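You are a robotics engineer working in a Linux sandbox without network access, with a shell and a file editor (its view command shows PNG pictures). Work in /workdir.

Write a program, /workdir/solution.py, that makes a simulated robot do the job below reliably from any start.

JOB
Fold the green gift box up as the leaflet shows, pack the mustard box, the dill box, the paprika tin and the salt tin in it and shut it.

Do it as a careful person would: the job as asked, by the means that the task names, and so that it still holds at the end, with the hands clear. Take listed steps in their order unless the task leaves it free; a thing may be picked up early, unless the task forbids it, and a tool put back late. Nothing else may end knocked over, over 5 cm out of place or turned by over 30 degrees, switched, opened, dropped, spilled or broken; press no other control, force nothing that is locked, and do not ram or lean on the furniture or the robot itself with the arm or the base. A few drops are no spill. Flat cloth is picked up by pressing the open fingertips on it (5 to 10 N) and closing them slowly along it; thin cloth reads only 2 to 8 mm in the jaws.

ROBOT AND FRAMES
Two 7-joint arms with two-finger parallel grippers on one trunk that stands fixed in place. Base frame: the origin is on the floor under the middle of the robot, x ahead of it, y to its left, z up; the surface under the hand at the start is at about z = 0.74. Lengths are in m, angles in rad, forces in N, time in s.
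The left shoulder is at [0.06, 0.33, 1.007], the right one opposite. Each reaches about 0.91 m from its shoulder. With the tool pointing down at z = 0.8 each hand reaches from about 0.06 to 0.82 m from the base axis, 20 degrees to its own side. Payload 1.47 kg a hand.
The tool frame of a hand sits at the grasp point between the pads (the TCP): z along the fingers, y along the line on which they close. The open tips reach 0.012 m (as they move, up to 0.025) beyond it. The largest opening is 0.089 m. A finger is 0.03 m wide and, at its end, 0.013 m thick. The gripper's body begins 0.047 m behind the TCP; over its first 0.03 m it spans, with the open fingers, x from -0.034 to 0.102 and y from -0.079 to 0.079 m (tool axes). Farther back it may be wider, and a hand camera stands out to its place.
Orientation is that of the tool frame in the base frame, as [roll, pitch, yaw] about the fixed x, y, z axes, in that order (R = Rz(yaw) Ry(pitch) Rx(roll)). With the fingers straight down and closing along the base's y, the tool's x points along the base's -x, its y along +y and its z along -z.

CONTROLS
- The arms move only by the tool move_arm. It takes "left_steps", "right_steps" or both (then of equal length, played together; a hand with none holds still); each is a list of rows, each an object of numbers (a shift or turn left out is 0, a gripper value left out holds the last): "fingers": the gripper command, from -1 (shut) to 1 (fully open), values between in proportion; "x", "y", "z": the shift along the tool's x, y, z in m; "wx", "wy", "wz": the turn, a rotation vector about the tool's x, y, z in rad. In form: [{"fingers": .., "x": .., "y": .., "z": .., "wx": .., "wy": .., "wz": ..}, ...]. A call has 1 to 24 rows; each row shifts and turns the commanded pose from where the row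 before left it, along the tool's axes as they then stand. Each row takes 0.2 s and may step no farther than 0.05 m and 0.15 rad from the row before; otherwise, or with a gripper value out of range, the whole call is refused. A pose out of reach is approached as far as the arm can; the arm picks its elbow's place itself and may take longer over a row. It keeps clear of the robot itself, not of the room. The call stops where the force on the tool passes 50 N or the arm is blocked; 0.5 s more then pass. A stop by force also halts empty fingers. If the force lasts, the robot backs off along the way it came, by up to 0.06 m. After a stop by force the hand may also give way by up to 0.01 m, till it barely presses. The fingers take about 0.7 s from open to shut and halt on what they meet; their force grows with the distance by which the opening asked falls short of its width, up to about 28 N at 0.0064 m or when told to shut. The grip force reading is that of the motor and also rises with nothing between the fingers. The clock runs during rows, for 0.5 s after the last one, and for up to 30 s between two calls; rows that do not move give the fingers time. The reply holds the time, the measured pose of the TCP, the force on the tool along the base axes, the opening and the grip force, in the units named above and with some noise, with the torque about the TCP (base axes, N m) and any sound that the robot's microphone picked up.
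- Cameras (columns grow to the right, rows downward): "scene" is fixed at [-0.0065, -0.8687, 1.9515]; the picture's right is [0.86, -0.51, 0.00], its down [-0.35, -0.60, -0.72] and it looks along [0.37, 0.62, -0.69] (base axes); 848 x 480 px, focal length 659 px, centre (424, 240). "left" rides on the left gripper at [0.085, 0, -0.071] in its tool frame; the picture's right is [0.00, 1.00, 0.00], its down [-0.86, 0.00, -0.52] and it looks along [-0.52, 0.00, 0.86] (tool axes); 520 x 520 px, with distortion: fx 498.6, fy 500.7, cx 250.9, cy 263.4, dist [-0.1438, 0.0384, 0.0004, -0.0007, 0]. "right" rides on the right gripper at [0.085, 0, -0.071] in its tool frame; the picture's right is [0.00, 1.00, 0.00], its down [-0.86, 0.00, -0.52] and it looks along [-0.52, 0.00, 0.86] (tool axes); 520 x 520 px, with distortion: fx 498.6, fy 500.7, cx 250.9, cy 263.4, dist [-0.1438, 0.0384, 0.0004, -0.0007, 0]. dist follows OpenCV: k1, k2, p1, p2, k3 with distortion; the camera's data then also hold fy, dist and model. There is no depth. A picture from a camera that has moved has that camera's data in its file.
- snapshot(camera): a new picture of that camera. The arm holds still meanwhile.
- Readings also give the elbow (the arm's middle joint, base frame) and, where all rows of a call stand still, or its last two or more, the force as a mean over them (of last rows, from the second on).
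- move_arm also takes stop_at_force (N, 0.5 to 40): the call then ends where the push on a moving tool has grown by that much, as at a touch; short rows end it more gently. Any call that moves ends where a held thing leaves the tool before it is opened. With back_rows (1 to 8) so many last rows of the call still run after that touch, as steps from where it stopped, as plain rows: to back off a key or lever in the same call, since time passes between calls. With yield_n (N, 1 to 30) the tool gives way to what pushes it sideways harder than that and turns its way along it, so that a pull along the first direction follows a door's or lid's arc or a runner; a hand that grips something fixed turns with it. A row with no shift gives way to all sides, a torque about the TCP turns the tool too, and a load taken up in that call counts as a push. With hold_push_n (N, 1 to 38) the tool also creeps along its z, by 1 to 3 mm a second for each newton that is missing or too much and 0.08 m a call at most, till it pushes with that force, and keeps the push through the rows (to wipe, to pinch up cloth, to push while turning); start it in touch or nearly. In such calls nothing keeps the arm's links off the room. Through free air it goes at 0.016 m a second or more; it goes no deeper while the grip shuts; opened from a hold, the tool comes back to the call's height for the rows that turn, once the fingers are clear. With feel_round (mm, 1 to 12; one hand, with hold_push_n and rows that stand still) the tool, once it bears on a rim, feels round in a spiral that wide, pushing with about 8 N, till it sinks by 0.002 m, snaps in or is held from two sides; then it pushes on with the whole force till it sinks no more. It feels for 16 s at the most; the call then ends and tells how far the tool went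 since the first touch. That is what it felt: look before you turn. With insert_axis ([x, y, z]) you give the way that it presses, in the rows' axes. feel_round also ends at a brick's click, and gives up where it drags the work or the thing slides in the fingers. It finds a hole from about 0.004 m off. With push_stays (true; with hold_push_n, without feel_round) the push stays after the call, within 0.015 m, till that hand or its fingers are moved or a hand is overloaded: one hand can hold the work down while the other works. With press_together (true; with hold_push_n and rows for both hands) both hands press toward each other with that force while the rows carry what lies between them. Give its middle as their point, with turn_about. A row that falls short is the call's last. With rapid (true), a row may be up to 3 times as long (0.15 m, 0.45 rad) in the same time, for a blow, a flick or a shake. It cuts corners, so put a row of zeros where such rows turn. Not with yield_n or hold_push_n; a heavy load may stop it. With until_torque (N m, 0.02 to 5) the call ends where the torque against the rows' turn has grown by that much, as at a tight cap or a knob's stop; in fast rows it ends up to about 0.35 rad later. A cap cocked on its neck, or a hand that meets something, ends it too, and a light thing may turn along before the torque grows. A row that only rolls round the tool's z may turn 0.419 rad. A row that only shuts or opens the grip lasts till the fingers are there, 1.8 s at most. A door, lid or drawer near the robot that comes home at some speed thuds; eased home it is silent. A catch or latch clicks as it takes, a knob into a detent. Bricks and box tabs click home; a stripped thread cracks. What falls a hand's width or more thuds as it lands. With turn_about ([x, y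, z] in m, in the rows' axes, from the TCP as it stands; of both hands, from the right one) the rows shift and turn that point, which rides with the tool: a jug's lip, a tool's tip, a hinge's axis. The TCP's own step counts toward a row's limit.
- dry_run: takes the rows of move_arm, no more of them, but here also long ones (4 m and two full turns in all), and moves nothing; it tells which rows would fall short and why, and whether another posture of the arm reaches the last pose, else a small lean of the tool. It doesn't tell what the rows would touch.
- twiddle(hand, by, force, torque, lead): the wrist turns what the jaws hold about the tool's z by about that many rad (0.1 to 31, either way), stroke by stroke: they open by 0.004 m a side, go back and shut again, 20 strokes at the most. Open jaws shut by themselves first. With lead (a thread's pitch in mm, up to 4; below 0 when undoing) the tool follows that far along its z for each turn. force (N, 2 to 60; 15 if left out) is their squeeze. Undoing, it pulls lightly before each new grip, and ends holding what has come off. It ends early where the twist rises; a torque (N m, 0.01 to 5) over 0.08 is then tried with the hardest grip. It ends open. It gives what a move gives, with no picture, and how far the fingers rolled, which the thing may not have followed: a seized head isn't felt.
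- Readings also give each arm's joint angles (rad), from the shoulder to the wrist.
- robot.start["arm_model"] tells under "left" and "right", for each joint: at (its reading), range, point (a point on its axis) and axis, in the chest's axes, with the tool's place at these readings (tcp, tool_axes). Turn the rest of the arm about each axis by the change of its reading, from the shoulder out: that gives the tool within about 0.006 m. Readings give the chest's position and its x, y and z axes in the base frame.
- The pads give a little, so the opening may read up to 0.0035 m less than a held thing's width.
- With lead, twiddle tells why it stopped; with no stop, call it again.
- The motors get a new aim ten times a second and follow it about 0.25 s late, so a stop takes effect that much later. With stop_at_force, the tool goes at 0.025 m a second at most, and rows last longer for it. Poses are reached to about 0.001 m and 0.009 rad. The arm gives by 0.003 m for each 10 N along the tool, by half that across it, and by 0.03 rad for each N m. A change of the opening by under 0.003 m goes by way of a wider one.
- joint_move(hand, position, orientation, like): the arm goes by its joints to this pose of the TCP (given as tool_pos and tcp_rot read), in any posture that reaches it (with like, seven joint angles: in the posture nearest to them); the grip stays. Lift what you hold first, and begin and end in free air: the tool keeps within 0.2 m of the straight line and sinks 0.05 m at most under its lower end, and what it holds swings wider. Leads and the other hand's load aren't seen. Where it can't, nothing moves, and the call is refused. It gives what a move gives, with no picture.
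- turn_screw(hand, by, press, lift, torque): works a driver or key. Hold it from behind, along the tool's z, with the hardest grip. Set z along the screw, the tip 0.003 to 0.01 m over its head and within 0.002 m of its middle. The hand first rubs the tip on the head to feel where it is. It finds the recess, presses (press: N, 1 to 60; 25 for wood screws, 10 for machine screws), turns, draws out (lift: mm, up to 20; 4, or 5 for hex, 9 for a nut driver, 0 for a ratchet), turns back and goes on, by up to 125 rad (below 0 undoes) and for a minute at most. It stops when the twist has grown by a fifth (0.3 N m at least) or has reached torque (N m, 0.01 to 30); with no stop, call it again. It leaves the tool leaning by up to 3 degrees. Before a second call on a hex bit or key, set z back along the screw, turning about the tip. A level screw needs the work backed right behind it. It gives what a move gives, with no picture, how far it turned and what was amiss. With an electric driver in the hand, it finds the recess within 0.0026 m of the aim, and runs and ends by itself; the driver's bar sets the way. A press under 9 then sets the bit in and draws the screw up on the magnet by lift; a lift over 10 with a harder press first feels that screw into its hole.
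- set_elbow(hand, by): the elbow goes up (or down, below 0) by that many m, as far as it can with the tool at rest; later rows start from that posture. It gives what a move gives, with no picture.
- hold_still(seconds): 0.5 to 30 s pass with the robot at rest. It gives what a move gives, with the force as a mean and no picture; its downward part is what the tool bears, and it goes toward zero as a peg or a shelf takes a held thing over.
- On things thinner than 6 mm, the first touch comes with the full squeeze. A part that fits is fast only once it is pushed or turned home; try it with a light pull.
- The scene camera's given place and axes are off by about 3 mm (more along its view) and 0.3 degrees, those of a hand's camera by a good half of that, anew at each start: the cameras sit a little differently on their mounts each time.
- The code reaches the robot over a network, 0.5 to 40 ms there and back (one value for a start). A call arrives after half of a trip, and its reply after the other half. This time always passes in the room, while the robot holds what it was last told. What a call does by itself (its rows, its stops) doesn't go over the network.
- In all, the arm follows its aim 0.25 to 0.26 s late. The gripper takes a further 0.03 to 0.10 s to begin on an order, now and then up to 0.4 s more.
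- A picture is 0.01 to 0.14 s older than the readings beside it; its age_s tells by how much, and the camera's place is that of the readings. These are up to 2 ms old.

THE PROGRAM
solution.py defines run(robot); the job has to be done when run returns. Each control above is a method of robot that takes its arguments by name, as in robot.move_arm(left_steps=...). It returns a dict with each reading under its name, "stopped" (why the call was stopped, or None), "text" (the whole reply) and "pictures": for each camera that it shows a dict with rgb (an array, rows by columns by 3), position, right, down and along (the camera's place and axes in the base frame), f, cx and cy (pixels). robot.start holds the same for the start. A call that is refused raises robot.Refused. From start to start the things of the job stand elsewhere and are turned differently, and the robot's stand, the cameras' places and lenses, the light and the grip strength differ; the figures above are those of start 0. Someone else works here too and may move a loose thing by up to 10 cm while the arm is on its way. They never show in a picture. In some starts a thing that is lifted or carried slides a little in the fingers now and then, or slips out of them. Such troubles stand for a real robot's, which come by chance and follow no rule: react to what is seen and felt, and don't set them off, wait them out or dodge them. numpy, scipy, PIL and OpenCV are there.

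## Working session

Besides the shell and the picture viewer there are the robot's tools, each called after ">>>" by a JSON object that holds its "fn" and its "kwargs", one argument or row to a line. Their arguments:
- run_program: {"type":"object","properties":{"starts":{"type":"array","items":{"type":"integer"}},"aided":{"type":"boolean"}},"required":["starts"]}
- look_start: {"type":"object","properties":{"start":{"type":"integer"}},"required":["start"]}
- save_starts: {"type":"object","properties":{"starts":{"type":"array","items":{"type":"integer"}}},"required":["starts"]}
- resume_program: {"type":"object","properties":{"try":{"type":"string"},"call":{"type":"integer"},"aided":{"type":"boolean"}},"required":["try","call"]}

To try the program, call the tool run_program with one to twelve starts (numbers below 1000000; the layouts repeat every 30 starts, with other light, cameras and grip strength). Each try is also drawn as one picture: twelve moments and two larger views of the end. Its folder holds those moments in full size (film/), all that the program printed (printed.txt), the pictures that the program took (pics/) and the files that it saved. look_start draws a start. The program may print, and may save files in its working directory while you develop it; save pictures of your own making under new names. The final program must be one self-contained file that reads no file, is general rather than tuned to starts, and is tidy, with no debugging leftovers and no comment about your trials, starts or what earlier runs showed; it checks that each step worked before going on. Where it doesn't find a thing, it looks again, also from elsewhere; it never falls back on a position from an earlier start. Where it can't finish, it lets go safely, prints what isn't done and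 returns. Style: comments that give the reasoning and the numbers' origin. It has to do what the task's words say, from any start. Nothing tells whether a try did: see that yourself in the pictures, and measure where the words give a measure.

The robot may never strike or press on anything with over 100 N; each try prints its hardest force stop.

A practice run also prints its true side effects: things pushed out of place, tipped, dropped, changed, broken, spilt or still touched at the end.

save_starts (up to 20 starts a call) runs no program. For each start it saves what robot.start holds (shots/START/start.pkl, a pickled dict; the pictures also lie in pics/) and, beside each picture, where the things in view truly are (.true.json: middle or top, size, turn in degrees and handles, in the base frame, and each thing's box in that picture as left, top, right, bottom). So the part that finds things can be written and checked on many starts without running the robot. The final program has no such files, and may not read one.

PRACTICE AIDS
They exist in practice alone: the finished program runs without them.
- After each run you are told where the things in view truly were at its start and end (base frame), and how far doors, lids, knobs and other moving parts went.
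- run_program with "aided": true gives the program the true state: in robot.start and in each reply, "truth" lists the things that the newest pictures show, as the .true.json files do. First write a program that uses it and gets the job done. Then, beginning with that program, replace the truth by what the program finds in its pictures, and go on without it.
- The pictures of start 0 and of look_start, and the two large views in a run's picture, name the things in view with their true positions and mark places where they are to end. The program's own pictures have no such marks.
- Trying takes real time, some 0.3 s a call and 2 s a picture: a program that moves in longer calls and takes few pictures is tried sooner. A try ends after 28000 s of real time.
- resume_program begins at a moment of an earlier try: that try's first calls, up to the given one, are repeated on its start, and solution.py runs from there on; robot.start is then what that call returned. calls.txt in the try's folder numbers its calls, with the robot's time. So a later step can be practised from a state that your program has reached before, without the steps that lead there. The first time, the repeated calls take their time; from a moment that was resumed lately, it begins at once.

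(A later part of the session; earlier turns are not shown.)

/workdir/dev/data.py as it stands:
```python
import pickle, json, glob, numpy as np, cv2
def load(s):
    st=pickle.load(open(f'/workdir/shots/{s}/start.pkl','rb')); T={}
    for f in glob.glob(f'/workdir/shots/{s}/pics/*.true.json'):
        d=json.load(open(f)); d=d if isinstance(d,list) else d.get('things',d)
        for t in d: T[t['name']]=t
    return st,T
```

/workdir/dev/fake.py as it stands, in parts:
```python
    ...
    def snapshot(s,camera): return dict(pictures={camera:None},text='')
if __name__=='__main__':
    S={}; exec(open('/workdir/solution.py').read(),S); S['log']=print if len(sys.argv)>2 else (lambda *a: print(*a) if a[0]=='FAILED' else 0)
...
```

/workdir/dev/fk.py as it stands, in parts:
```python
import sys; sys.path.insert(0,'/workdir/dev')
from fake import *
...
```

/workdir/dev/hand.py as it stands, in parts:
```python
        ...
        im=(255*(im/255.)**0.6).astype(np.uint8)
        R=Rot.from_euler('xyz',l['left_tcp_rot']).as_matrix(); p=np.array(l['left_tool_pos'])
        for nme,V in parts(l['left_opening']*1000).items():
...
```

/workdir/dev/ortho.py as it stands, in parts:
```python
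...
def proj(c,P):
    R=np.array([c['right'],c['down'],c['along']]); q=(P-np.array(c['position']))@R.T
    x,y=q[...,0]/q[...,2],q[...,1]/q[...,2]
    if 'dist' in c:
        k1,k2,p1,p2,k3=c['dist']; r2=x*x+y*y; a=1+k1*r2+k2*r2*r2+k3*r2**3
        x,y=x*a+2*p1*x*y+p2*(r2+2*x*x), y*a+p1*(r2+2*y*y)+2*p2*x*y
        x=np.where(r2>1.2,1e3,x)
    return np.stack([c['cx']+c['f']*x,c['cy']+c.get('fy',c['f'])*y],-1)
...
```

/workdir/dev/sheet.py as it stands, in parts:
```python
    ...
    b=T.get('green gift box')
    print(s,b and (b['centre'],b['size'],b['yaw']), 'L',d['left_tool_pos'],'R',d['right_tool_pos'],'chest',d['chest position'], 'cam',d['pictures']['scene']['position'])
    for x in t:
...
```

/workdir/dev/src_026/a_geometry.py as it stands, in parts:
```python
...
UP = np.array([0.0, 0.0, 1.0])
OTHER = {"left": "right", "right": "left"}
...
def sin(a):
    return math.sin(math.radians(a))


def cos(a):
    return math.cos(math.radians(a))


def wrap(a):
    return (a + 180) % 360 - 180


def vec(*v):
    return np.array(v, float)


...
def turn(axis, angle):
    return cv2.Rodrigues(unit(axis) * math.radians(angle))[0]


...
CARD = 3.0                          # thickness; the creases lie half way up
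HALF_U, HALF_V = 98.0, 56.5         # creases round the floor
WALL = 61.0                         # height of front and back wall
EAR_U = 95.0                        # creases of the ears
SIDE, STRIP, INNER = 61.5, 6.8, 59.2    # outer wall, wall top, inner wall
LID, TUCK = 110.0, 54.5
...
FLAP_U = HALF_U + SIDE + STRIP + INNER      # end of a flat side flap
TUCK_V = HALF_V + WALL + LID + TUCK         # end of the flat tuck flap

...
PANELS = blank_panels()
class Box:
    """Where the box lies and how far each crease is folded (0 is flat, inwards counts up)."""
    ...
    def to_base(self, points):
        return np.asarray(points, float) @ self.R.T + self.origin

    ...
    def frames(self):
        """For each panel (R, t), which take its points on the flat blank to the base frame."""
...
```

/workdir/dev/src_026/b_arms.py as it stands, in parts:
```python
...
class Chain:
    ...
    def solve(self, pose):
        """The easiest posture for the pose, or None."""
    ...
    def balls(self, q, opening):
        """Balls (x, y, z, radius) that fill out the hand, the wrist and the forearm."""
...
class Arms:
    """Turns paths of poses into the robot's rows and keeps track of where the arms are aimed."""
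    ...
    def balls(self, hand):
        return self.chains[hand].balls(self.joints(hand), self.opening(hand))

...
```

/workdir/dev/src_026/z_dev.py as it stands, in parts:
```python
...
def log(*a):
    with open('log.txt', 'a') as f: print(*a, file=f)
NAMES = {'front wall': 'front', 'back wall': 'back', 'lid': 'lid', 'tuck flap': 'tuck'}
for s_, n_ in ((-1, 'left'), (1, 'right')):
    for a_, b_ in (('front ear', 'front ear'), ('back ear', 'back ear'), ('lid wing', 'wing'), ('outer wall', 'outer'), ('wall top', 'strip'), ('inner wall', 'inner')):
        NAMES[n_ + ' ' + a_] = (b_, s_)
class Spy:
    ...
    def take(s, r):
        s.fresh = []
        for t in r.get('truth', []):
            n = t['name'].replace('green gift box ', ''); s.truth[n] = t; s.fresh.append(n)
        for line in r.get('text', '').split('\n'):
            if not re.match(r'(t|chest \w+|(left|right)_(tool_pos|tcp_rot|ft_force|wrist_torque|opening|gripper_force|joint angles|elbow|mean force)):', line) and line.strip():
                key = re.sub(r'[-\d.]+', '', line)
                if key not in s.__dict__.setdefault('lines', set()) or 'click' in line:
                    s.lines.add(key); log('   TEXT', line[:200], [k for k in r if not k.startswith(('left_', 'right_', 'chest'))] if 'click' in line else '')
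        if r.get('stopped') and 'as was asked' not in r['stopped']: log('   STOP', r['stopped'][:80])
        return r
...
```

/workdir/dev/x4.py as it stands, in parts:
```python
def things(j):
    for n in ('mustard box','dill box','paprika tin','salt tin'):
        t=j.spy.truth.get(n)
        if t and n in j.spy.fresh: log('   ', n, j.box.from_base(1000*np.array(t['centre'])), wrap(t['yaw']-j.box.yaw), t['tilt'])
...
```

View /workdir/start0/pics/000_scene.png

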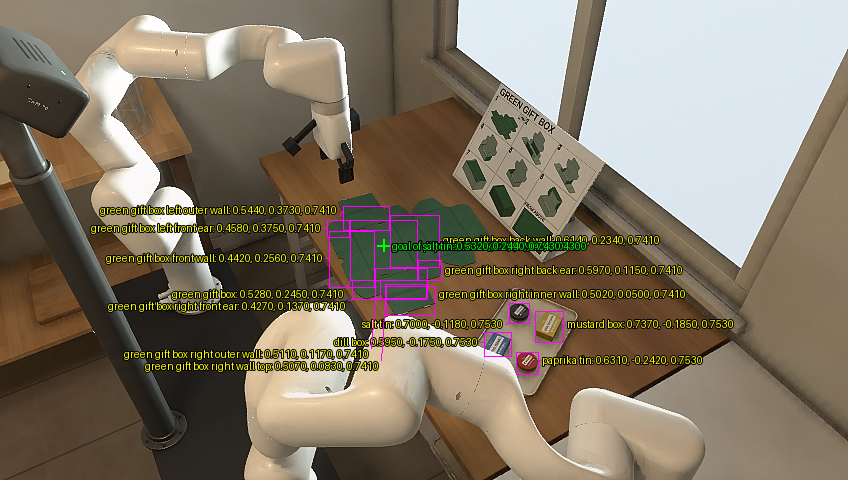

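View /tmp/m.png

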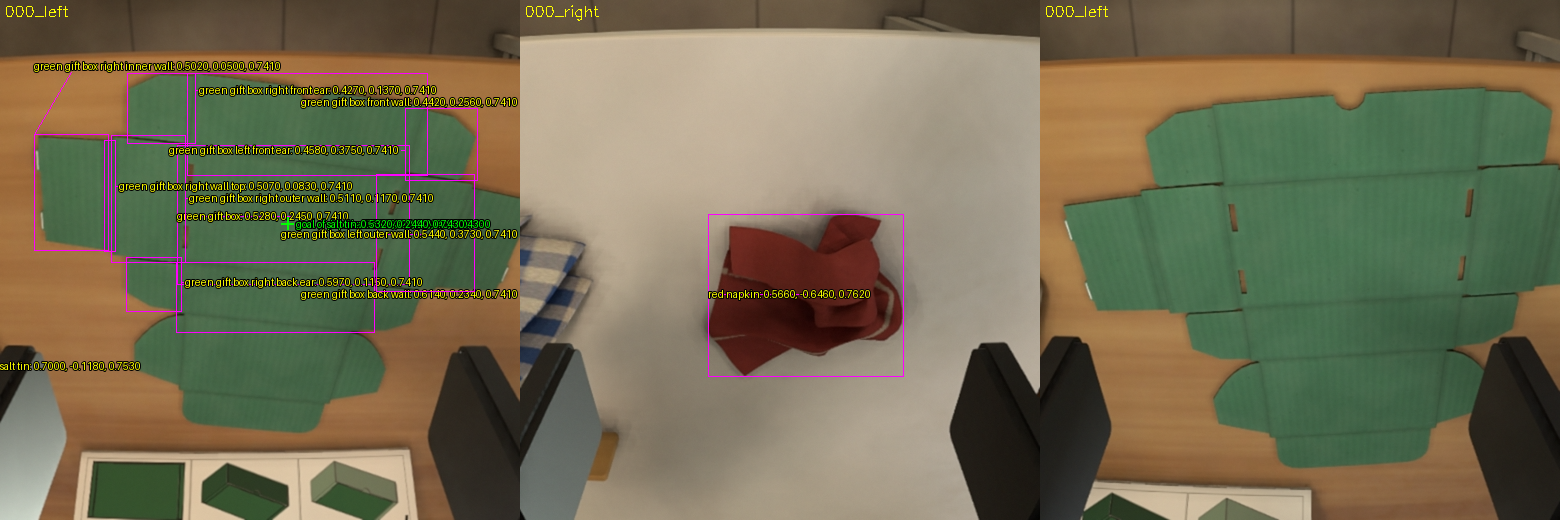

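```bash
cd /workdir; cat > dev/v0.py <<'E'
import sys; sys.path.insert(0,'/workdir/dev')
import numpy as np, cv2
from data import load
S={}; exec(open('/workdir/src/a_geometry.py').read(),S); globals().update(S)
from scipy.optimize import least_squares
NAMES = {'front wall': 'front', 'back wall': 'back', 'lid': 'lid', 'tuck flap': 'tuck'}
for s_, n_ in ((-1, 'left'), (1, 'right')):
    for a_, b_ in (('front ear', 'front ear'), ('back ear', 'back ear'), ('lid wing', 'wing'), ('outer wall', 'outer'), ('wall top', 'strip'), ('inner wall', 'inner')):
        NAMES[n_ + ' ' + a_] = (b_, s_)
def true_box(T):
    """x,y,yaw refined with the pivots and centres of the parts"""
    b=T['green gift box']; x0=[1000*b['centre'][0],1000*b['centre'][1],b['yaw']]
    P=[];Q=[]
    loc={'front':(0,-87),'back':(0,87),'lid':(0,172.5),'tuck':(0,254.7)}
    for s in(-1,1):
        loc['outer',s]=(s*128.7,0); loc['strip',s]=(s*163,0); loc['inner',s]=(s*196.5,0)
    P=[(0,0)];Q=[x0[:2]]
    for n,t in T.items():
        k=NAMES.get(n.replace('green gift box ',''))
        if k in loc: P.append(loc[k]); Q.append(1000*np.array(t['centre'][:2]))
    P=np.array(P,float);Q=np.array(Q,float)
    def res(v):
        R=turn(UP,v[2])[:2,:2]; return np.r_[(P@R.T+v[:2]-Q).ravel(),(v[2]-x0[2])]
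    r=least_squares(res,x0)
    return Box(*r.x,740.),np.abs(r.fun).max()
if __name__=='__main__':
    for s in range(30):
        st,T=load(s); b,e=true_box(T)
        print(s,'%.0f %.0f %.1f e%.1f'%(b.x,b.y,b.yaw,e),'L',(1000*np.array(st['left_tool_pos'])).round(),'R',(1000*np.array(st['right_tool_pos'])).round(),
          ' '.join('%s(%.0f,%.0f,%.0f)'%(n[0],1000*T[n]['centre'][0],1000*T[n]['centre'][1],T[n]['yaw']) for n in('mustard box','dill box','paprika tin','salt tin') if n in T), sorted(set(n for n in T if 'green' not in n and n not in ('mustard box','dill box','paprika tin','salt tin'))))
E
python dev/v0.py
```

```text
0 528 245 -97.4 e0.5 L [ 412.  210. 1082.] R [ 439. -681.  996.] m(737,-185,-148) d(595,-175,-148) p(631,-242,-157) s(700,-118,-157) ['red napkin']
1 494 258 -69.8 e0.4 L [ 439.  148. 1046.] R [ 444. -238. 1060.] m(482,-303,72) d(596,-218,72) p(525,-191,63) s(553,-330,63) ['seasoning tray']
2 598 139 -124.8 e0.6 L [ 450.  106. 1041.] R [ 398. -236. 1082.] m(549,-161,5) d(672,-232,5) p(669,-156,-4) s(552,-237,-4) ['seasoning tray']
3 586 224 -136.6 e0.4 L [ 454.   92. 1050.] R [ 370. -278. 1076.] m(718,-321,-140) d(577,-332,-140) p(622,-393,-149) s(673,-260,-149) ['seasoning tray']
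4 563 -50 47.3 e0.6 L [ 502.   21. 1046.] R [ 492. -448. 1058.] m(688,-418,-125) d(554,-465,-125) p(613,-512,-134) s(628,-371,-134) ['seasoning tray']
5 560 92 -76.7 e0.6 L [ 382.   87. 1076.] R [ 414. -352. 1083.] m(640,-435,131) d(626,-294,131) p(566,-341,122) s(700,-389,122) ['seasoning tray']
6 594 296 -31.3 e0.5 L [ 425.  182. 1002.] R [ 338. -619. 1045.] m(689,-214,-64) d(665,-354,-64) p(735,-325,-73) s(619,-243,-73) ['red napkin']
7 575 325 -85.8 e0.5 L [ 465.  276. 1020.] R [ 444. -128. 1044.] m(738,-123,160) d(656,-6,160) p(627,-77,151) s(767,-53,151) []
8 590 110 -117.7 e0.6 L [ 382.   85. 1077.] R [ 410. -274. 1065.] m(661,-234,-90) d(579,-350,-90) p(655,-354,-99) s(585,-230,-99) ['seasoning tray']
9 558 166 -75.4 e0.6 L [ 425.  183. 1021.] R [ 418. -198. 1032.] m(634,-146,25) d(774,-172,25) p(746,-102,16) s(663,-217,16) []
10 600 210 -94.2 e0.6 L [ 426.  181. 1019.] R [ 443. -134. 1024.] m(617,-122,25) d(757,-146,25) p(728,-76,16) s(646,-192,16) ['seasoning tray']
11 505 208 -134.7 e0.7 L [ 439.  145. 1033.] R [ 457. -252.  979.] m(683,-314,-172) d(556,-250,-172) p(563,-326,179) s(676,-239,179) ['seasoning tray']
12 547 198 -79.9 e0.6 L [477. 239. 988.] R [ 455. -196.  987.] m(753,-125,-125) d(620,-174,-125) p(680,-220,-134) s(693,-79,-134) []
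13 576 347 -110.6 e0.5 L [ 420.  195. 1050.] R [ 442. -137. 1024.] m(523,-257,98) d(590,-132,98) p(514,-138,89) s(599,-251,89) ['seasoning tray']
14 569 252 -97.5 e0.8 L [ 439.  146. 1032.] R [ 419. -196. 1082.] m(683,-102,-46) d(703,-242,-46) p(761,-193,-55) s(625,-152,-55) []
15 548 232 -103.5 e0.5 L [ 438.  151. 1033.] R [ 510. -168.  982.] m(609,-131,27) d(750,-152,27) p(719,-82,18) s(640,-201,18) ['seasoning tray']
16 526 138 35.3 e0.5 L [ 433.  163. 1041.] R [ 409. -216. 1083.] m(627,-94,-41) d(660,-232,-41) p(713,-178,-50) s(574,-148,-50) []
17 551 143 -107.0 e0.5 L [455.  86. 993.] R [ 403. -227. 1079.] m(567,-270,-16) d(657,-380,-16) p(681,-308,-25) s(543,-342,-25) []
18 587 82 -91.8 e0.5 L [ 463.    4. 1059.] R [ 489. -422. 1026.] m(620,-382,16) d(754,-429,16) p(737,-355,7) s(637,-456,7) ['seasoning tray']
19 498 256 -104.2 e0.4 L [462. 203. 998.] R [ 474. -231. 1012.] m(616,-198,-45) d(639,-338,-45) p(696,-288,-54) s(559,-249,-54) ['seasoning tray']
20 603 130 -89.1 e0.7 L [ 441.  139. 1032.] R [ 434. -312. 1047.] m(643,-224,-13) d(738,-329,-13) p(759,-256,-22) s(623,-297,-22) []
21 582 114 -73.6 e0.4 L [ 390.   31. 1084.] R [ 284. -662. 1050.] m(679,-301,-16) d(768,-412,-16) p(792,-340,-25) s(654,-373,-25) []
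22 540 170 -71.9 e0.7 L [ 435.  158. 1024.] R [ 433. -163. 1070.] m(541,-169,20) d(677,-208,20) p(656,-135,11) s(562,-242,11) []
23 554 260 -86.5 e0.5 L [ 444.  131. 1015.] R [ 344. -612. 1057.] m(660,-277,76) d(768,-184,76) p(695,-162,67) s(733,-299,67) []
24 534 258 -84.4 e0.8 L [562. 195. 973.] R [ 418. -198. 1070.] m(620,-336,115) d(646,-196,115) p(575,-224,106) s(690,-308,106) []
25 598 339 -67.6 e0.4 L [ 375.  272. 1073.] R [ 442. -137. 1010.] m(612,-32,-9) d(713,-132,-9) p(729,-57,-18) s(596,-107,-18) ['seasoning tray']
26 537 115 45.5 e0.7 L [ 447.  120. 1058.] R [ 385. -257. 1060.] m(574,-329,144) d(529,-194,144) p(481,-253,135) s(622,-270,135) ['seasoning tray']
27 559 319 -82.4 e0.5 L [ 376.  270. 1084.] R [ 443. -134. 1029.] m(583,-121,50) d(721,-86,50) p(665,-34,41) s(638,-173,41) ['seasoning tray']
28 493 157 -103.6 e0.5 L [ 389.   51. 1051.] R [ 392. -246. 1083.] m(676,-317,-136) d(535,-338,-136) p(585,-396,-145) s(626,-259,-145) []
29 598 102 -66.0 e0.7 L [631. 203. 981.] R [ 402. -229. 1043.] m(767,-253,-123) d(635,-306,-123) p(697,-350,-132) s(706,-209,-132) []
```

```bash
cd /workdir; cat > /tmp/c.py <<'E'
import sys; sys.path.insert(0,'/workdir/dev')
import numpy as np, cv2
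from data import load
from ortho import proj
rows=[]
for s in range(30):
    st,T=load(s); c=st['pictures']['right']; cr=[]
    for n in('mustard box','dill box','paprika tin','salt tin'):
        im=np.zeros((100,100,3),np.uint8)
        if n in T:
            p=np.array(T[n]['centre']); g=(np.arange(100)-50)*0.0011
            P=np.stack([p[0]-g[:,None]+0*g[None],p[1]-g[None]+0*g[:,None],np.full((100,100),0.762)],-1)
            px=proj(c,P).astype(np.float32); im=cv2.remap(c['rgb'][...,::-1].copy(),px[...,0],px[...,1],cv2.INTER_CUBIC)
        cr.append(im)
    r=np.hstack(cr); cv2.putText(r,str(s),(2,12),0,0.45,(0,255,0)); rows.append(r)
cv2.imwrite('/tmp/m.png',np.hstack([np.vstack(rows[i:i+10]) for i in(0,10,20)]))
E
python /tmp/c.py
```

```text
(no output)
```

View /tmp/m.png

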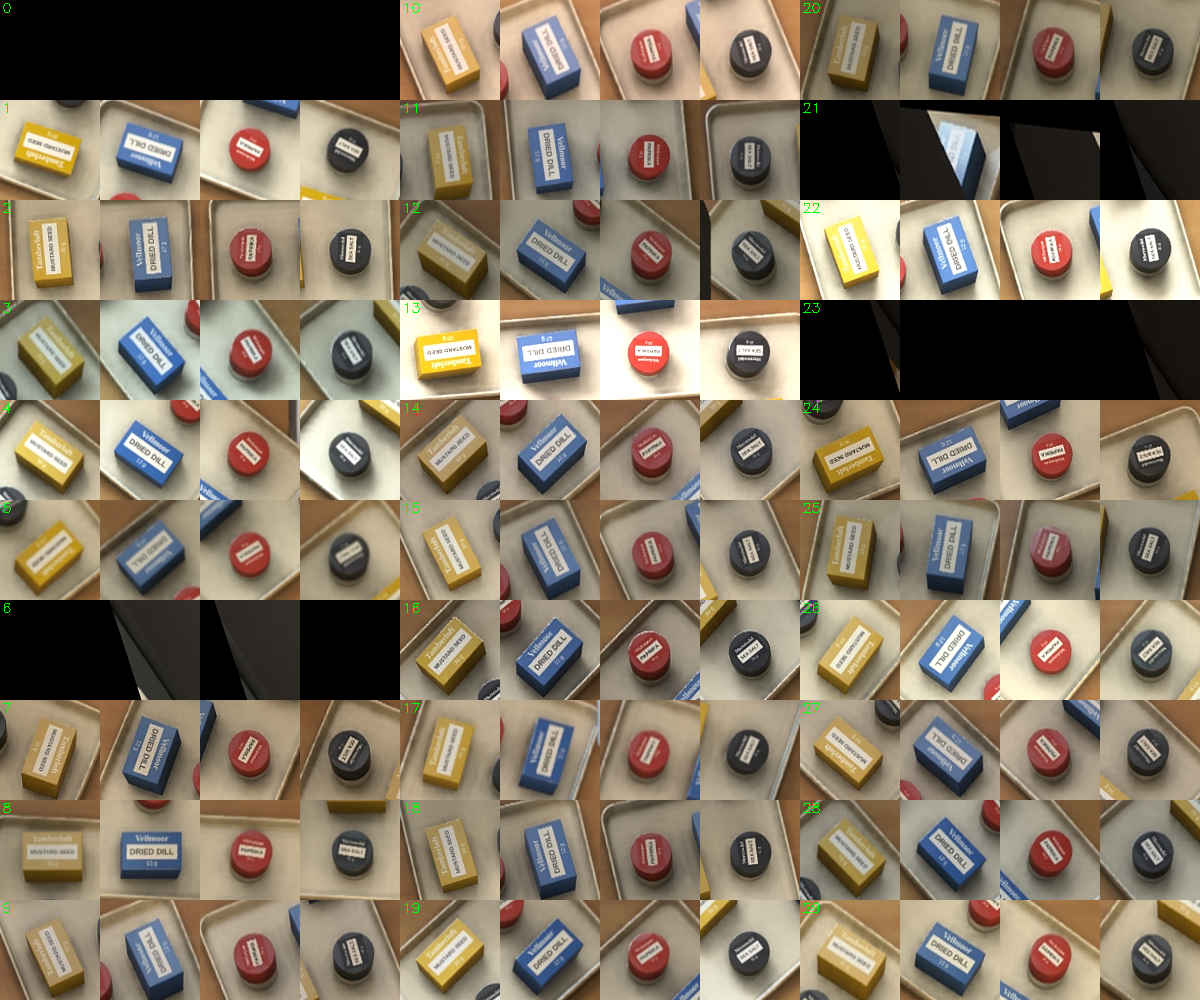

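```bash
cd /workdir; cat > /tmp/c.py <<'E'
import sys; sys.path.insert(0,'/workdir/dev')
from v0 import *
from ortho import proj
np.set_printoptions(precision=2,suppress=True,linewidth=200)
def samp(c,P):
    px=proj(c,P/1000.); ok=(px>3).all(1)&(px<516).all(1)&~((px[:,1]>330)&(np.abs(px[:,0]-255)>150))
    px=px[ok].round().astype(int); im=cv2.GaussianBlur(c['rgb'].astype(np.float32),(0,0),1)
    return im[px[:,1],px[:,0]]
def ch(v):
    v=v+4; return np.stack([np.log(v[:,0]/v[:,1]),np.log(v[:,1]/v[:,2]),np.log(v.mean(1)/255)],1)
def f(v): 
    if len(v)<10: return ' '*19
    a=ch(v); return '%5.2f %5.2f %5.2f |'%tuple(np.median(a,0))
print('   card(lo,hi RG)      card   wood(lo RG)  ||  tray  yellow blue red black')
rng=np.random.default_rng(0)
for s in range(30):
    st,T=load(s); b,_=true_box(T); c=st['pictures']['left']
    P=np.c_[rng.uniform(-80,80,800),rng.uniform(-100,260,800),np.full(800,3)]; card=samp(c,b.to_base(P))
    P=np.c_[rng.uniform(160,220,800)*rng.choice([-1,1],800),rng.uniform(70,200,800),np.zeros(800)]; wood=samp(c,b.to_base(P))
    out='%2d '%s+f(card)+'%5.2f |'%np.percentile(ch(card)[:,0],98)+f(wood)+('%5.2f ||'%np.percentile(ch(wood)[:,0],10) if len(wood) else '')
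    c=st['pictures']['right']; N=('mustard box','dill box','paprika tin','salt tin')
    if all(n in T for n in N):
        m=np.mean([T[n]['centre'] for n in N],0)*1000; m[2]=744
        out+=f(samp(c,m+rng.uniform(-6,6,(100,3))*[1,1,0]))
        for n in N:
            p=1000*np.array(T[n]['centre'])+[0,0,9]
            if 'box' in n: P=np.c_[rng.uniform(-30,30,200),rng.uniform(14,19,200)*rng.choice([-1,1],200),np.zeros(200)]@turn(UP,T[n]['yaw']).T
            else: a=rng.uniform(0,7,200); P=np.c_[20*np.cos(a),20*np.sin(a),0*a]
            out+=f(samp(c,p+P))
    print(out)
E
python /tmp/c.py
```

```text
   card(lo,hi RG)      card   wood(lo RG)  ||  tray  yellow blue red black
 0 -0.36  0.35 -1.07 |-0.32 | 0.34  0.48 -0.78 | 0.33 ||                                                                                               
 1 -0.46  0.23 -0.80 |-0.41 | 0.26  0.38 -0.78 | 0.25 || 0.05  0.14 -0.16 | 0.22  1.66 -0.59 |-0.31 -0.35 -0.64 | 0.91  0.16 -0.87 | 0.03  0.04 -1.48 |
 2 -0.43  0.30 -1.07 |-0.39 | 0.26  0.41 -0.78 | 0.24 || 0.09  0.18 -0.35 | 0.20  0.67 -0.51 |-0.19 -0.23 -0.71 | 0.71  0.08 -0.97 | 0.01  0.02 -1.35 |
 3 -0.48  0.22 -0.88 |-0.43 | 0.20  0.39 -0.66 | 0.13 ||-0.04  0.08 -0.19 | 0.07  0.51 -0.57 |-0.43 -0.41 -0.65 | 0.83  0.13 -1.06 |-0.07 -0.01 -1.14 |
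 4 -0.51  0.18 -0.54 |-0.47 | 0.15  0.36 -0.37 | 0.12 || 0.03  0.13 -0.19 | 0.13  0.60 -0.37 |-0.44 -0.42 -0.68 | 0.78  0.17 -0.94 |-0.03  0.00 -1.05 |
 5 -0.46  0.30 -0.70 |-0.42 | 0.21  0.43 -0.49 | 0.20 || 0.07  0.18 -0.41 | 0.21  0.93 -0.65 |-0.17 -0.19 -0.82 | 0.58  0.15 -0.91 | 0.03  0.11 -1.04 |
 6 -0.40  0.31 -0.83 |-0.36 | 0.27  0.41 -0.50 | 0.26 ||                                                                                               
 7 -0.40  0.32 -1.06 |-0.36 | 0.29  0.45 -0.76 | 0.28 || 0.11  0.21 -0.51 | 0.20  0.47 -0.60 |-0.18 -0.23 -0.90 | 0.71  0.09 -1.00 | 0.04  0.06 -1.34 |
 8 -0.35  0.36 -1.13 |-0.31 | 0.33  0.46 -0.82 | 0.32 || 0.08  0.18 -0.38 | 0.15  0.38 -0.63 |-0.27 -0.29 -0.88 | 0.74  0.10 -0.99 |-0.01  0.01 -1.23 |
 9 -0.38  0.31 -0.87 |-0.34 | 0.28  0.42 -0.62 | 0.27 || 0.08  0.13 -0.46 | 0.17  0.36 -0.60 |-0.18 -0.24 -0.68 | 0.46  0.06 -0.85 | 0.03  0.03 -0.96 |
10 -0.39  0.27 -0.80 |-0.36 | 0.27  0.39 -0.56 | 0.26 || 0.14  0.16 -0.22 | 0.24  0.49 -0.37 |-0.08 -0.21 -0.45 | 0.65  0.07 -0.70 | 0.09  0.02 -1.11 |
11 -0.42  0.26 -1.15 |-0.37 | 0.28  0.40 -0.87 | 0.26 || 0.05  0.12 -0.50 | 0.16  0.51 -0.68 |-0.24 -0.33 -0.81 | 0.35  0.11 -0.80 | 0.02  0.04 -0.78 |
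12 -0.39  0.32 -1.16 |-0.35 | 0.30  0.47 -0.86 | 0.29 || 0.03  0.14 -0.56 | 0.11  0.35 -0.69 |-0.21 -0.26 -0.88 | 0.61  0.06 -1.09 |-0.04 -0.01 -1.26 |
13 -0.45  0.23 -0.95 |-0.40 | 0.24  0.38 -0.64 | 0.21 || 0.00  0.11 -0.02 | 0.17  1.43 -0.38 |-0.21 -0.31 -0.36 | 0.81  0.12 -0.53 | 0.05  0.01 -1.13 |
14 -0.50  0.23 -0.98 |-0.45 | 0.18  0.34 -0.62 | 0.17 || 0.07  0.12 -0.37 | 0.16  0.35 -0.55 |-0.25 -0.29 -0.71 | 0.63 -0.01 -0.94 |-0.02 -0.06 -1.29 |
15 -0.36  0.29 -0.82 |-0.32 | 0.30  0.42 -0.47 | 0.29 || 0.07  0.14 -0.43 | 0.18  0.56 -0.51 |-0.20 -0.26 -0.74 | 0.57  0.00 -0.95 |-0.02 -0.03 -1.32 |
16 -0.45  0.26 -0.96 |-0.41 | 0.25  0.43 -0.77 | 0.23 || 0.05  0.12 -0.39 | 0.16  0.63 -0.62 |-0.30 -0.36 -0.86 | 0.71  0.04 -1.05 |-0.01 -0.03 -1.39 |
17 -0.41  0.28 -1.02 |-0.36 | 0.29  0.44 -0.75 | 0.28 || 0.09  0.16 -0.39 | 0.20  0.69 -0.60 |-0.25 -0.33 -0.92 | 0.69  0.10 -0.97 | 0.03  0.04 -1.52 |
18 -0.39  0.25 -0.90 |-0.35 | 0.29  0.40 -0.57 | 0.28 || 0.08  0.16 -0.55 | 0.16  0.48 -0.64 |-0.20 -0.26 -0.80 | 0.44  0.03 -0.93 | 0.01  0.01 -1.41 |
19 -0.44  0.20 -0.65 |-0.39 | 0.24  0.39 -0.52 | 0.22 || 0.04  0.13 -0.28 | 0.15  0.66 -0.45 |-0.39 -0.43 -0.99 | 0.49  0.09 -0.88 |-0.00 -0.00 -1.32 |
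20 -0.39  0.33 -1.04 |-0.34 | 0.30  0.43 -0.75 | 0.29 || 0.07  0.19 -0.64 | 0.16  0.44 -0.80 |-0.20 -0.22 -0.85 | 0.64  0.09 -1.11 |-0.01  0.04 -1.53 |
21 -0.38  0.29 -0.96 |-0.33 | 0.33  0.44 -0.75 | 0.29 ||                                                                                               
22 -0.46  0.24 -0.72 |-0.42 | 0.23  0.38 -0.74 | 0.18 || 0.00  0.08 -0.01 | 0.05  0.81 -0.23 |-0.30 -0.32 -0.38 | 0.78  0.10 -0.60 | 0.01  0.02 -1.14 |
23 -0.36  0.30 -0.92 |-0.32 | 0.32  0.42 -0.55 | 0.30 ||                                                                                               
24 -0.43  0.30 -1.00 |-0.38 | 0.27  0.44 -0.69 | 0.26 || 0.08  0.17 -0.35 | 0.18  0.65 -0.68 |-0.07 -0.10 -0.76 | 0.72  0.13 -0.91 | 0.07  0.11 -1.04 |
25 -0.42  0.27 -0.84 |-0.38 | 0.28  0.41 -0.62 | 0.26 || 0.05  0.14 -0.53 | 0.16  0.57 -0.72 |-0.21 -0.25 -0.85 | 0.49  0.00 -0.95 |-0.02 -0.01 -1.57 |
26 -0.39  0.33 -0.85 |-0.35 | 0.30  0.46 -0.65 | 0.27 || 0.04  0.15 -0.13 | 0.15  0.52 -0.40 |-0.34 -0.32 -0.56 | 0.89  0.10 -0.76 |-0.07 -0.04 -1.07 |
27 -0.39  0.29 -0.93 |-0.35 | 0.30  0.41 -0.64 | 0.28 || 0.08  0.13 -0.41 | 0.18  0.50 -0.53 |-0.16 -0.22 -0.72 | 0.68  0.03 -0.95 | 0.02 -0.00 -1.35 |
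28 -0.50  0.26 -0.81 |-0.44 | 0.18  0.42 -0.57 | 0.17 || 0.02  0.10 -0.43 | 0.13  0.54 -0.67 |-0.40 -0.44 -0.95 | 0.96  0.13 -1.22 |-0.03 -0.04 -1.37 |
29 -0.40  0.31 -1.01 |-0.36 | 0.27  0.47 -0.74 | 0.26 || 0.07  0.18 -0.31 | 0.14  0.39 -0.40 |-0.19 -0.21 -0.72 | 0.42  0.17 -0.72 | 0.02  0.08 -0.84 |
```

```bash
cd /workdir; cat > src/c_vision.py <<'E'


# ---------------------------------------------------------------------------
# Seeing. A thing is found by its colour, and then measured by fitting the
# silhouette of its known shape to the pictures.
# ---------------------------------------------------------------------------

CELL = 3.0                                      # mm to a cell of a view from above
MAP_X, MAP_Y = np.meshgrid(np.arange(240, 1000, CELL), np.arange(-750, 800, CELL))


def ramp(values, no, yes):
    """0 at `no` and beyond, 1 at `yes` and beyond."""
    return np.clip((values - no) / (yes - no), 0, 1)


class Picture:
    """A picture without its lens distortion. Its colours are kept as logarithms of ratios,
    which shadows and the exposure leave alone."""

    def __init__(self, data, robot_balls, shift=0.0):
        self.place = 1000 * np.array(data["position"]) + shift
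        self.R = np.array([data["right"], data["down"], data["along"]])
        self.K = np.array([[data["f"], 0, data["cx"]], [0, data.get("fy", data["f"]), data["cy"]], [0, 0, 1]])
        rgb = cv2.undistort(np.float32(data["rgb"]), self.K, np.array(data.get("dist", np.zeros(5)), float))
        red, green, blue = cv2.split(np.log(cv2.GaussianBlur(rgb, (0, 0), 0.7) + 4))
        self.red_green, self.green_blue, self.light = red - green, green - blue, (red + green + blue) / 3
        self.seen = np.ones(red.shape, np.float32)
        for ball in robot_balls:
            depth = (ball[:3] - self.place) @ self.R[2]
            if depth > 1.6 * ball[3]:
                middle = self.pixels(ball[:3]).round().astype(int).tolist()
                cv2.circle(self.seen, middle, round(1.5 * ball[3] * data["f"] / depth), 0, -1)

    def pixels(self, points):
        seen_from_here = (np.asarray(points) - self.place) @ self.R.T @ self.K.T
        return seen_from_here[..., :2] / np.maximum(seen_from_here[..., 2:], 5)

    def from_above(self, image, z):
        """An image of this picture laid on the level plane at height z; NaN where nothing is seen."""
        where = np.float32(self.pixels(np.dstack([MAP_X, MAP_Y, np.full(MAP_X.shape, z)])))
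        image = np.where(self.seen > 0, cv2.GaussianBlur(np.float32(image), (0, 0), 1), np.float32("nan"))
        return cv2.remap(image, where, None, cv2.INTER_NEAREST, borderValue=math.nan)

    def silhouette(self, faces):
        return filled(self.seen.shape, map(self.pixels, faces))


def filled(shape, polygons):
    image = np.zeros(shape, np.uint8)
    for polygon in polygons:
        cv2.fillPoly(image, [np.round(16 * polygon).astype(np.int32)], 1, shift=4)
    return np.float32(image)


def card_colour(picture):
    """Red against green is about -0.4 on the card, 0 on grey things and 0.25 on the wood."""
    return ramp(picture.red_green, 0.0, -0.24) * ramp(picture.green_blue, -0.08, 0.0)


def card_faces(box, eye):
    """The side of each panel that is turned to the eye. The cut edges are brown and don't count."""
    faces = []
    for name, (R, t) in box.frames().items():
        outline = np.array(PANELS[name].outline)
        w = CARD if (eye - t) @ R[:, 2] > CARD / 2 else 0.0
        faces.append(np.c_[outline, np.full(len(outline), w)] @ R.T + t)
    return faces


def search(pictures, colour, faces_at, z, yaws, near=None):
    """The place (x, y, yaw) at which a shape covers most of its colour and has least of it round about."""
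    with np.errstate(all="ignore"):
        view = np.fmax.reduce([p.from_above(colour(p), z) for p in pictures])
    view = np.nan_to_num(2 * view - 1)
    best = -math.inf, None
    for yaw in yaws:
        outlines = [face[:, :2] / CELL for face in faces_at(yaw)]
        half = math.ceil(max(np.abs(outline).max() for outline in outlines)) + 5
        shape = filled((2 * half + 1,) * 2, (outline + half for outline in outlines))
        pattern = 2 * shape - cv2.dilate(shape, np.ones((7, 7)))
        score = cv2.filter2D(view, -1, pattern, borderType=cv2.BORDER_CONSTANT)
        if near is not None:
            score[np.hypot(MAP_X - near[0], MAP_Y - near[1]) > near[2]] = -math.inf
        cell = score.argmax()
        if score.flat[cell] > best[0]:
            best = score.flat[cell], vec(MAP_X.flat[cell], MAP_Y.flat[cell], yaw)
    return best[1]


class Fit:
    """Fits a shape to pictures. `faces(values, eye)` gives its faces for the values that are sought."""

    def __init__(self, pictures, colour, faces):
        self.views = [(picture, colour(picture)) for picture in pictures]
        self.faces = faces

    def misfit(self, values, blur):
        """Where silhouette and colour differ, blurred over that many pixels."""
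        parts = []
        for picture, colour in self.views:
            differing = (picture.silhouette(self.faces(values, picture.place)) - colour) * picture.seen
            small = cv2.resize(differing, None, fx=1 / blur, fy=1 / blur, interpolation=cv2.INTER_AREA)
            parts.append(blur * cv2.GaussianBlur(small, (0, 0), 1).ravel())
        return np.concatenate(parts)

    def refine(self, guess, steps, blurs):
        """Gauss-Newton from coarse to fine. A value's step moves its edge by about a pixel.
        A faint pull towards the guess keeps those values in place that the pictures don't show."""
        values, pull = np.array(guess, float), 0.02
        for blur in blurs:
            moves = np.diag(steps) * blur / 2
            for _ in range(6):
                J = np.array([self.misfit(values + move, blur) - self.misfit(values - move, blur) for move in moves]) / blur
                change = np.linalg.solve(J @ J.T + (pull + 2 / blur) * np.eye(len(values)),
                                         -J @ self.misfit(values, blur) - pull * (values - guess) / steps)
                values += np.clip(change, -3 * blur, 3 * blur) * steps
                if np.abs(change).max() < 0.1 * blur:
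                    break
        return values

    def agreement(self, values):
        """The share of the outline, as far as it is in view, that has the colour inside and not outside."""
        good, length = 0.0, 0.0
        for picture, colour in self.views:
            shape = picture.silhouette(self.faces(values, picture.place))
            shape = cv2.morphologyEx(shape, cv2.MORPH_CLOSE, np.ones((7, 7)))
            near, far = np.ones((5, 5)), np.ones((9, 9))
            inside, outside = cv2.erode(shape, near) - cv2.erode(shape, far), cv2.dilate(shape, far) - cv2.dilate(shape, near)
            good += ((inside * (colour > 0.5) + outside * (colour < 0.5)) * picture.seen).sum()
            length += ((inside + outside) * picture.seen).sum()
        return 2 * good / length - 1 if length > 400 else 0.0
E
cat > /tmp/t1.py <<'E'
import sys,time; sys.path.insert(0,'/workdir/dev')
from v0 import *
for f in('b_arms','c_vision'): exec(open(f'/workdir/src/{f}.py').read(),S)
globals().update(S)
class R: pass
E=[]
for s in range(30):
    st,T=load(s); b,_=true_box(T); r=R(); r.start=st; A=Arms(r); balls=np.vstack([A.balls(h) for h in OTHER]); t0=time.time()
    P={c:Picture(st['pictures'][c],balls) for c in('left','right','scene')}
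    g=search(P.values(),card_colour,lambda yaw:card_faces(Box(0,0,yaw,0),1000*UP),743,range(-180,180,5)); t1=time.time()
    out='%2d search %5.1f %5.1f %5.1f |'%(s,g[0]-b.x,g[1]-b.y,wrap(g[2]-b.yaw))
    for c in('left','scene'):
        F=Fit([P[c]],card_colour,lambda v,eye:card_faces(Box(*v,740.),eye))
        v=F.refine(g,vec(.8,.8,.3),(8,4,2)); e=(v[0]-b.x,v[1]-b.y,wrap(v[2]-b.yaw))
        out+=' %s %5.1f %5.1f %5.2f agree %.2f |'%(c,*e,F.agreement(v))
        if c=='left':E.append(e)
    print(out,'%.1f %.1f'%(t1-t0,time.time()-t1))
print(np.mean(E,0),np.std(E,0))
E
python /tmp/t1.py
```

```text
 0 search   0.3   1.1  -2.6 | left   0.9  -1.2 -0.08 agree 0.98 | scene  -4.4  -5.1 -0.64 agree 0.96 | 1.7 0.6
 1 search   3.6  -3.1  -0.2 | left  -3.0  -1.5 -0.05 agree 0.99 | scene   6.0  -5.0 -0.45 agree 0.97 | 1.8 0.4
 2 search  -1.3   2.1  -0.2 | left   1.0   1.0  0.02 agree 0.98 | scene  -3.2  -0.4  0.08 agree 0.98 | 1.6 0.4
 3 search  -4.4  -5.1   1.6 | left   1.5  -1.0  0.08 agree 0.98 | scene  -4.4  -7.6  0.54 agree 0.95 | 1.6 0.7
 4 search  -1.8  -3.9  -2.3 | left  -0.4  -4.4 -0.04 agree 0.99 | scene   3.6   1.2  0.10 agree 0.99 | 1.8 0.6
 5 search   0.9  -1.7   1.7 | left  -2.3  -1.4 -0.02 agree 0.85 | scene   0.8   0.4  0.09 agree 0.98 | 1.8 0.6
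 6 search   3.0  -1.9   1.3 | left   0.4   0.1 -0.12 agree 0.98 | scene   4.0   0.7  0.41 agree 0.96 | 1.7 0.6
 7 search   4.2  -7.5   0.8 | left  -2.4   1.0 -0.16 agree 0.91 | scene   9.0  -6.6  0.09 agree 0.96 | 1.7 0.6
 8 search   4.0   0.7  -2.3 | left   2.1   1.8 -0.46 agree 0.88 | scene   1.6  -4.2 -0.24 agree 0.98 | 1.6 0.3
 9 search   0.2  -1.5   0.4 | left   0.8  -1.0  0.30 agree 0.97 | scene  -3.5  -2.5 -0.29 agree 0.96 | 1.6 0.3
10 search  -3.2   0.4  -0.8 | left  -1.8  -2.5 -0.17 agree 0.98 | scene  -4.5  -1.0 -0.13 agree 0.98 | 1.8 0.2
11 search   2.4   1.5  -0.3 | left  -0.5   0.7  0.18 agree 0.93 | scene   0.5  -7.9 -0.17 agree 0.99 | 1.6 0.3
12 search  -1.4   0.3  -0.1 | left   1.8  -2.5  0.28 agree 0.96 | scene  -4.9   5.3 -0.30 agree 0.97 | 1.6 0.5
13 search   3.4  -4.7   0.6 | left   0.0  -1.5  0.09 agree 0.99 | scene   5.5  -3.6  0.20 agree 0.98 | 1.6 0.4
14 search  -2.3  -6.3   2.5 | left   1.1  -3.2 -0.01 agree 0.98 | scene  -4.0   0.6  0.03 agree 0.96 | 1.6 0.4
15 search   1.2   2.3  -1.5 | left   0.9   0.1 -0.27 agree 0.96 | scene   2.5   5.8 -0.19 agree 0.97 | 1.4 0.4
16 search  -1.0   0.0  -0.3 | left   0.8  -0.9  0.04 agree 0.97 | scene -10.2   6.4  0.14 agree 0.99 | 1.7 0.3
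17 search  -1.7  -2.4   2.0 | left  -2.4   1.9 -0.23 agree 0.93 | scene   3.2  -0.9  0.15 agree 0.96 | 1.8 0.5
18 search  -2.0  -1.5   1.8 | left  -3.0   3.4  0.14 agree 0.98 | scene  -1.7  -1.7 -0.03 agree 0.97 | 1.3 0.3
19 search  -0.3  -1.1  -0.8 | left  -3.3  -1.0  0.02 agree 0.92 | scene   1.8  -0.8  0.19 agree 0.98 | 1.2 0.3
20 search   0.0   2.3  -0.9 | left  -1.9  -2.1  0.26 agree 0.67 | scene   1.9   3.3 -0.10 agree 0.98 | 1.8 0.3
21 search   0.3  -2.6  -1.4 | left  -2.3  -3.4  0.36 agree 0.81 | scene   0.9  -4.0 -0.14 agree 0.97 | 1.8 0.5
22 search   2.9  -2.0   1.9 | left   0.1   1.0  0.10 agree 0.98 | scene   7.9   2.7 -0.34 agree 0.95 | 1.8 0.5
23 search  -2.0   1.3   1.5 | left  -0.1   1.7 -0.34 agree 0.98 | scene  -2.6   5.2  0.02 agree 0.95 | 1.8 0.5
24 search  -2.6  -2.8  -0.6 | left  -2.0   0.3 -0.01 agree 0.89 | scene  -0.3  -8.5  0.13 agree 0.97 | 1.3 0.2
25 search   2.0   2.9  -2.4 | left  -2.6   0.2  0.06 agree 0.98 | scene   4.7   0.1 -0.03 agree 0.98 | 1.3 0.3
26 search  -0.5  -4.5  -0.5 | left  -1.6  -2.6 -0.15 agree 0.93 | scene   1.9  -3.0  0.26 agree 0.98 | 1.3 0.4
27 search  -0.9  -6.6   2.4 | left  -1.7   2.2 -0.09 agree 0.78 | scene   0.3  -1.9 -0.07 agree 0.96 | 1.3 0.3
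28 search  -1.2  -1.5  -1.4 | left  -1.6  -1.9 -0.12 agree 0.97 | scene   0.6  -0.7 -0.06 agree 0.96 | 1.2 0.2
29 search  -0.6  -2.7   1.0 | left   0.1  -1.0 -0.33 agree 0.97 | scene  -1.5   3.5  0.51 agree 0.95 | 1.8 0.5
[-0.71598076 -0.59102422 -0.02498147] [1.59817823 1.82994787 0.19296781]
```

```bash
cd /workdir; cat > dev/vv.py <<'E'
import sys,time; sys.path.insert(0,'/workdir/dev')
from v0 import *
for f in('b_arms','c_vision'): exec(open(f'/workdir/src/{f}.py').read(),S)
globals().update(S)
class R: pass
def overlay(data,P,faces,colour=None,label=''):
    im=cv2.undistort(np.ascontiguousarray(data['rgb'][...,::-1]),P.K,np.array(data.get('dist',np.zeros(5)),float))
    if colour is not None: im=np.dstack([(colour*255).astype(np.uint8)]*3)
    im[P.seen==0]=im[P.seen==0]//2+np.uint8([60,0,60])
    for f in faces: cv2.polylines(im,[np.round(16*P.pixels(f)).astype(np.int32)],True,(0,0,255),1,cv2.LINE_AA,4)
    cv2.putText(im,label,(4,16),0,0.5,(0,255,255)); return im
E
cat > /tmp/t1.py <<'E'
import sys; sys.path.insert(0,'/workdir/dev')
from vv import *
a=[];c=[]
for s in (20,27,5):
    st,T=load(s); b,_=true_box(T); r=R(); r.start=st; A=Arms(r); balls=np.vstack([A.balls(h) for h in OTHER])
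    P=Picture(st['pictures']['left'],balls); f=card_faces(b,P.place)
    a.append(overlay(st['pictures']['left'],P,f,label=str(s))); c.append(overlay(st['pictures']['left'],P,f,card_colour(P)))
cv2.imwrite('/tmp/m.png',np.vstack([np.hstack(a),np.hstack(c)]))
E
python /tmp/t1.py
```

```text
(no output)
```

View /tmp/m.png

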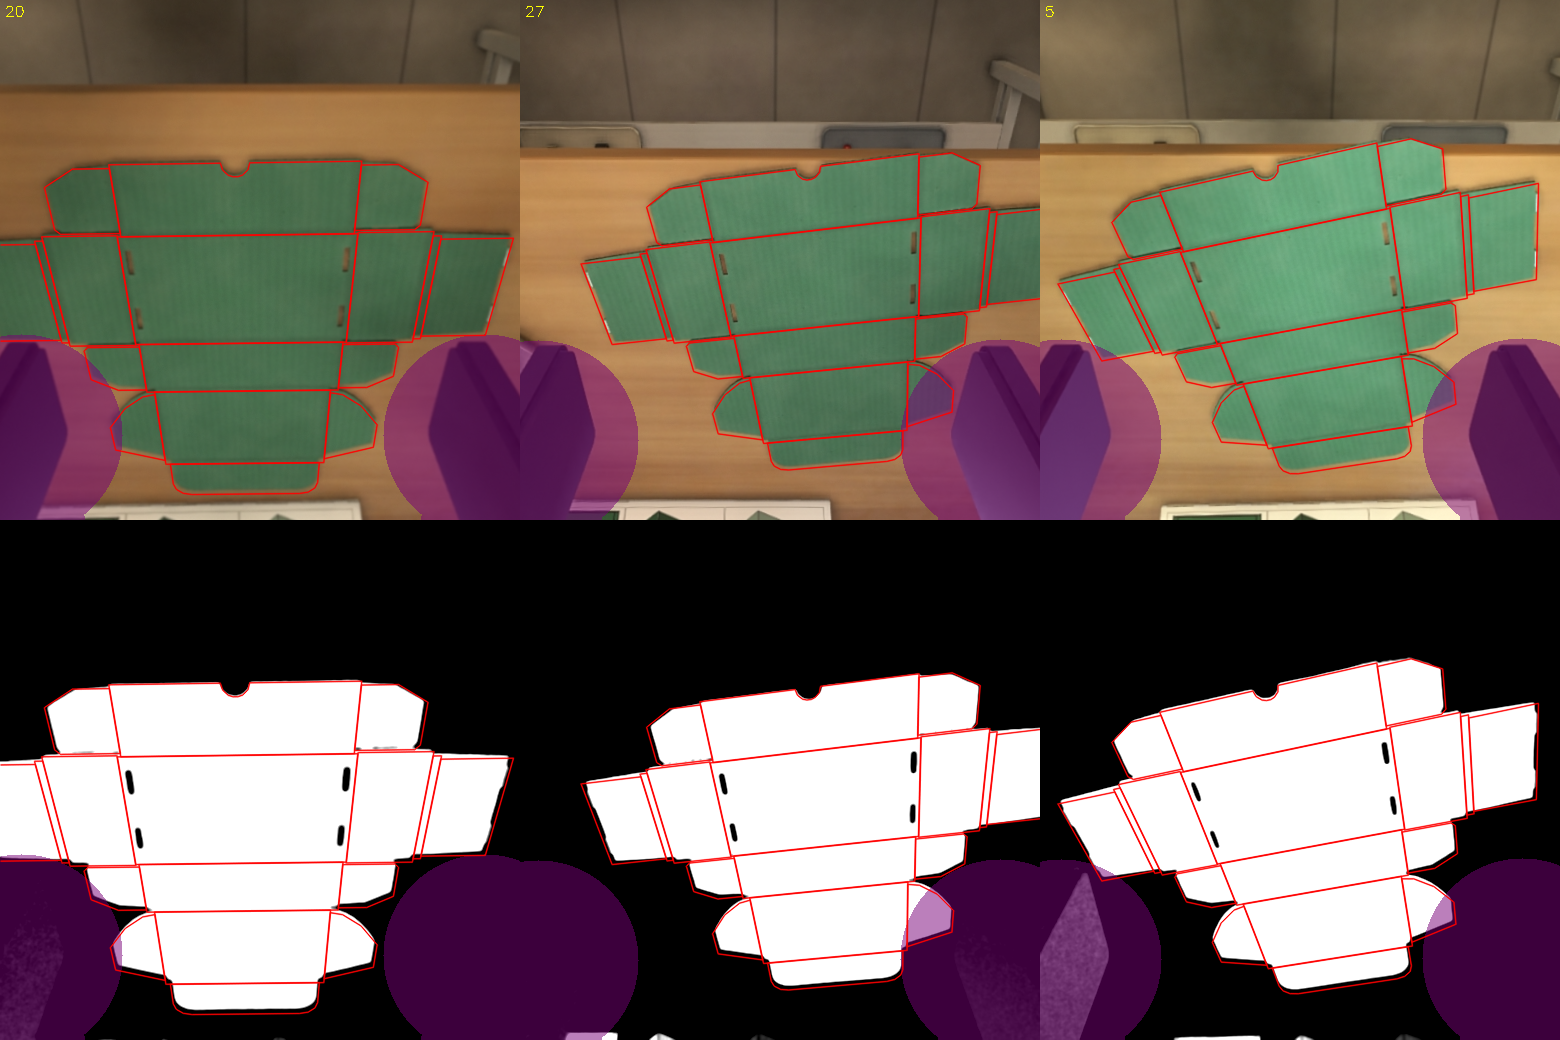

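```bash
cd /workdir; cat > /tmp/t1.py <<'E'
import sys; sys.path.insert(0,'/workdir/dev')
from vv import *
k=3; u=np.arange(-240*k,240*k)/k; v=np.arange(295*k,-130*k,-1)/k; Uu,Vv=np.meshgrid(u,v); acc=0; w=0; rgb=0
for s in range(30):
    st,T=load(s); b,_=true_box(T); r=R(); r.start=st; A=Arms(r); balls=np.vstack([A.balls(h) for h in OTHER])
    P=Picture(st['pictures']['left'],balls)
    F=Fit([P],card_colour,lambda v,eye:card_faces(Box(*v,740.),eye)); b=Box(*F.refine([b.x,b.y,b.yaw],vec(.8,.8,.3),(4,2)),740.)
    px=np.float32(P.pixels(b.to_base(np.dstack([Uu,Vv,0*Uu+3]))))
    sn=cv2.remap(P.seen,px,None,cv2.INTER_NEAREST); acc=acc+sn*cv2.remap(card_colour(P),px,None,cv2.INTER_LINEAR); w=w+sn
m=acc/np.maximum(w,1); m=(m+m[:,::-1])/2
cs,_=cv2.findContours(np.uint8(m>0.5),cv2.RETR_EXTERNAL,cv2.CHAIN_APPROX_NONE); c=max(cs,key=len); a=cv2.approxPolyDP(c,1.6,True)[:,0]
print([(round(u[x],1).item(),round(v[y],1).item()) for x,y in a if u[x]>=0])
im=np.dstack([np.uint8(m*200)]*3)
for p in PANELS.values():
    o=np.array(p.outline); cv2.polylines(im,[np.int32(16*np.c_[(o[:,0]+240)*k,(295-o[:,1])*k])],True,(0,0,255),1,cv2.LINE_AA,4)
cv2.imwrite('/tmp/m.png',im[:,700:])
E
python /tmp/t1.py
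```

```text
[(2.7, -106.7), (5.7, -108.0), (9.3, -111.7), (10.7, -115.3), (13.7, -117.0), (92.3, -117.0), (98.0, -114.7), (121.7, -113.0), (141.3, -102.3), (146.3, -98.7), (146.7, -65.7), (143.7, -60.0), (144.3, -58.3), (157.3, -57.3), (162.7, -53.3), (218.7, -50.7), (222.3, -50.0), (224.0, -48.0), (224.0, -42.7), (225.7, -39.0), (225.7, -21.0), (224.0, -17.7), (224.3, 17.3), (226.0, 21.0), (226.0, 38.0), (224.3, 41.0), (223.7, 49.0), (221.0, 50.0), (191.0, 51.7), (162.3, 52.3), (160.3, 53.0), (158.7, 55.7), (156.7, 56.7), (144.3, 57.7), (143.3, 60.0), (146.3, 65.7), (146.3, 97.7), (145.7, 99.0), (122.3, 112.3), (97.3, 114.3), (92.7, 118.7), (94.0, 121.0), (102.7, 125.0), (111.3, 131.0), (120.3, 140.0), (129.3, 151.7), (136.7, 163.7), (138.3, 170.0), (137.7, 200.3), (135.3, 202.3), (91.0, 217.3), (87.7, 220.0), (86.0, 224.7), (82.3, 227.3), (81.3, 230.7), (81.3, 258.3), (79.7, 266.7), (76.0, 272.7), (73.0, 275.3), (68.7, 278.0), (62.0, 279.7)]
```

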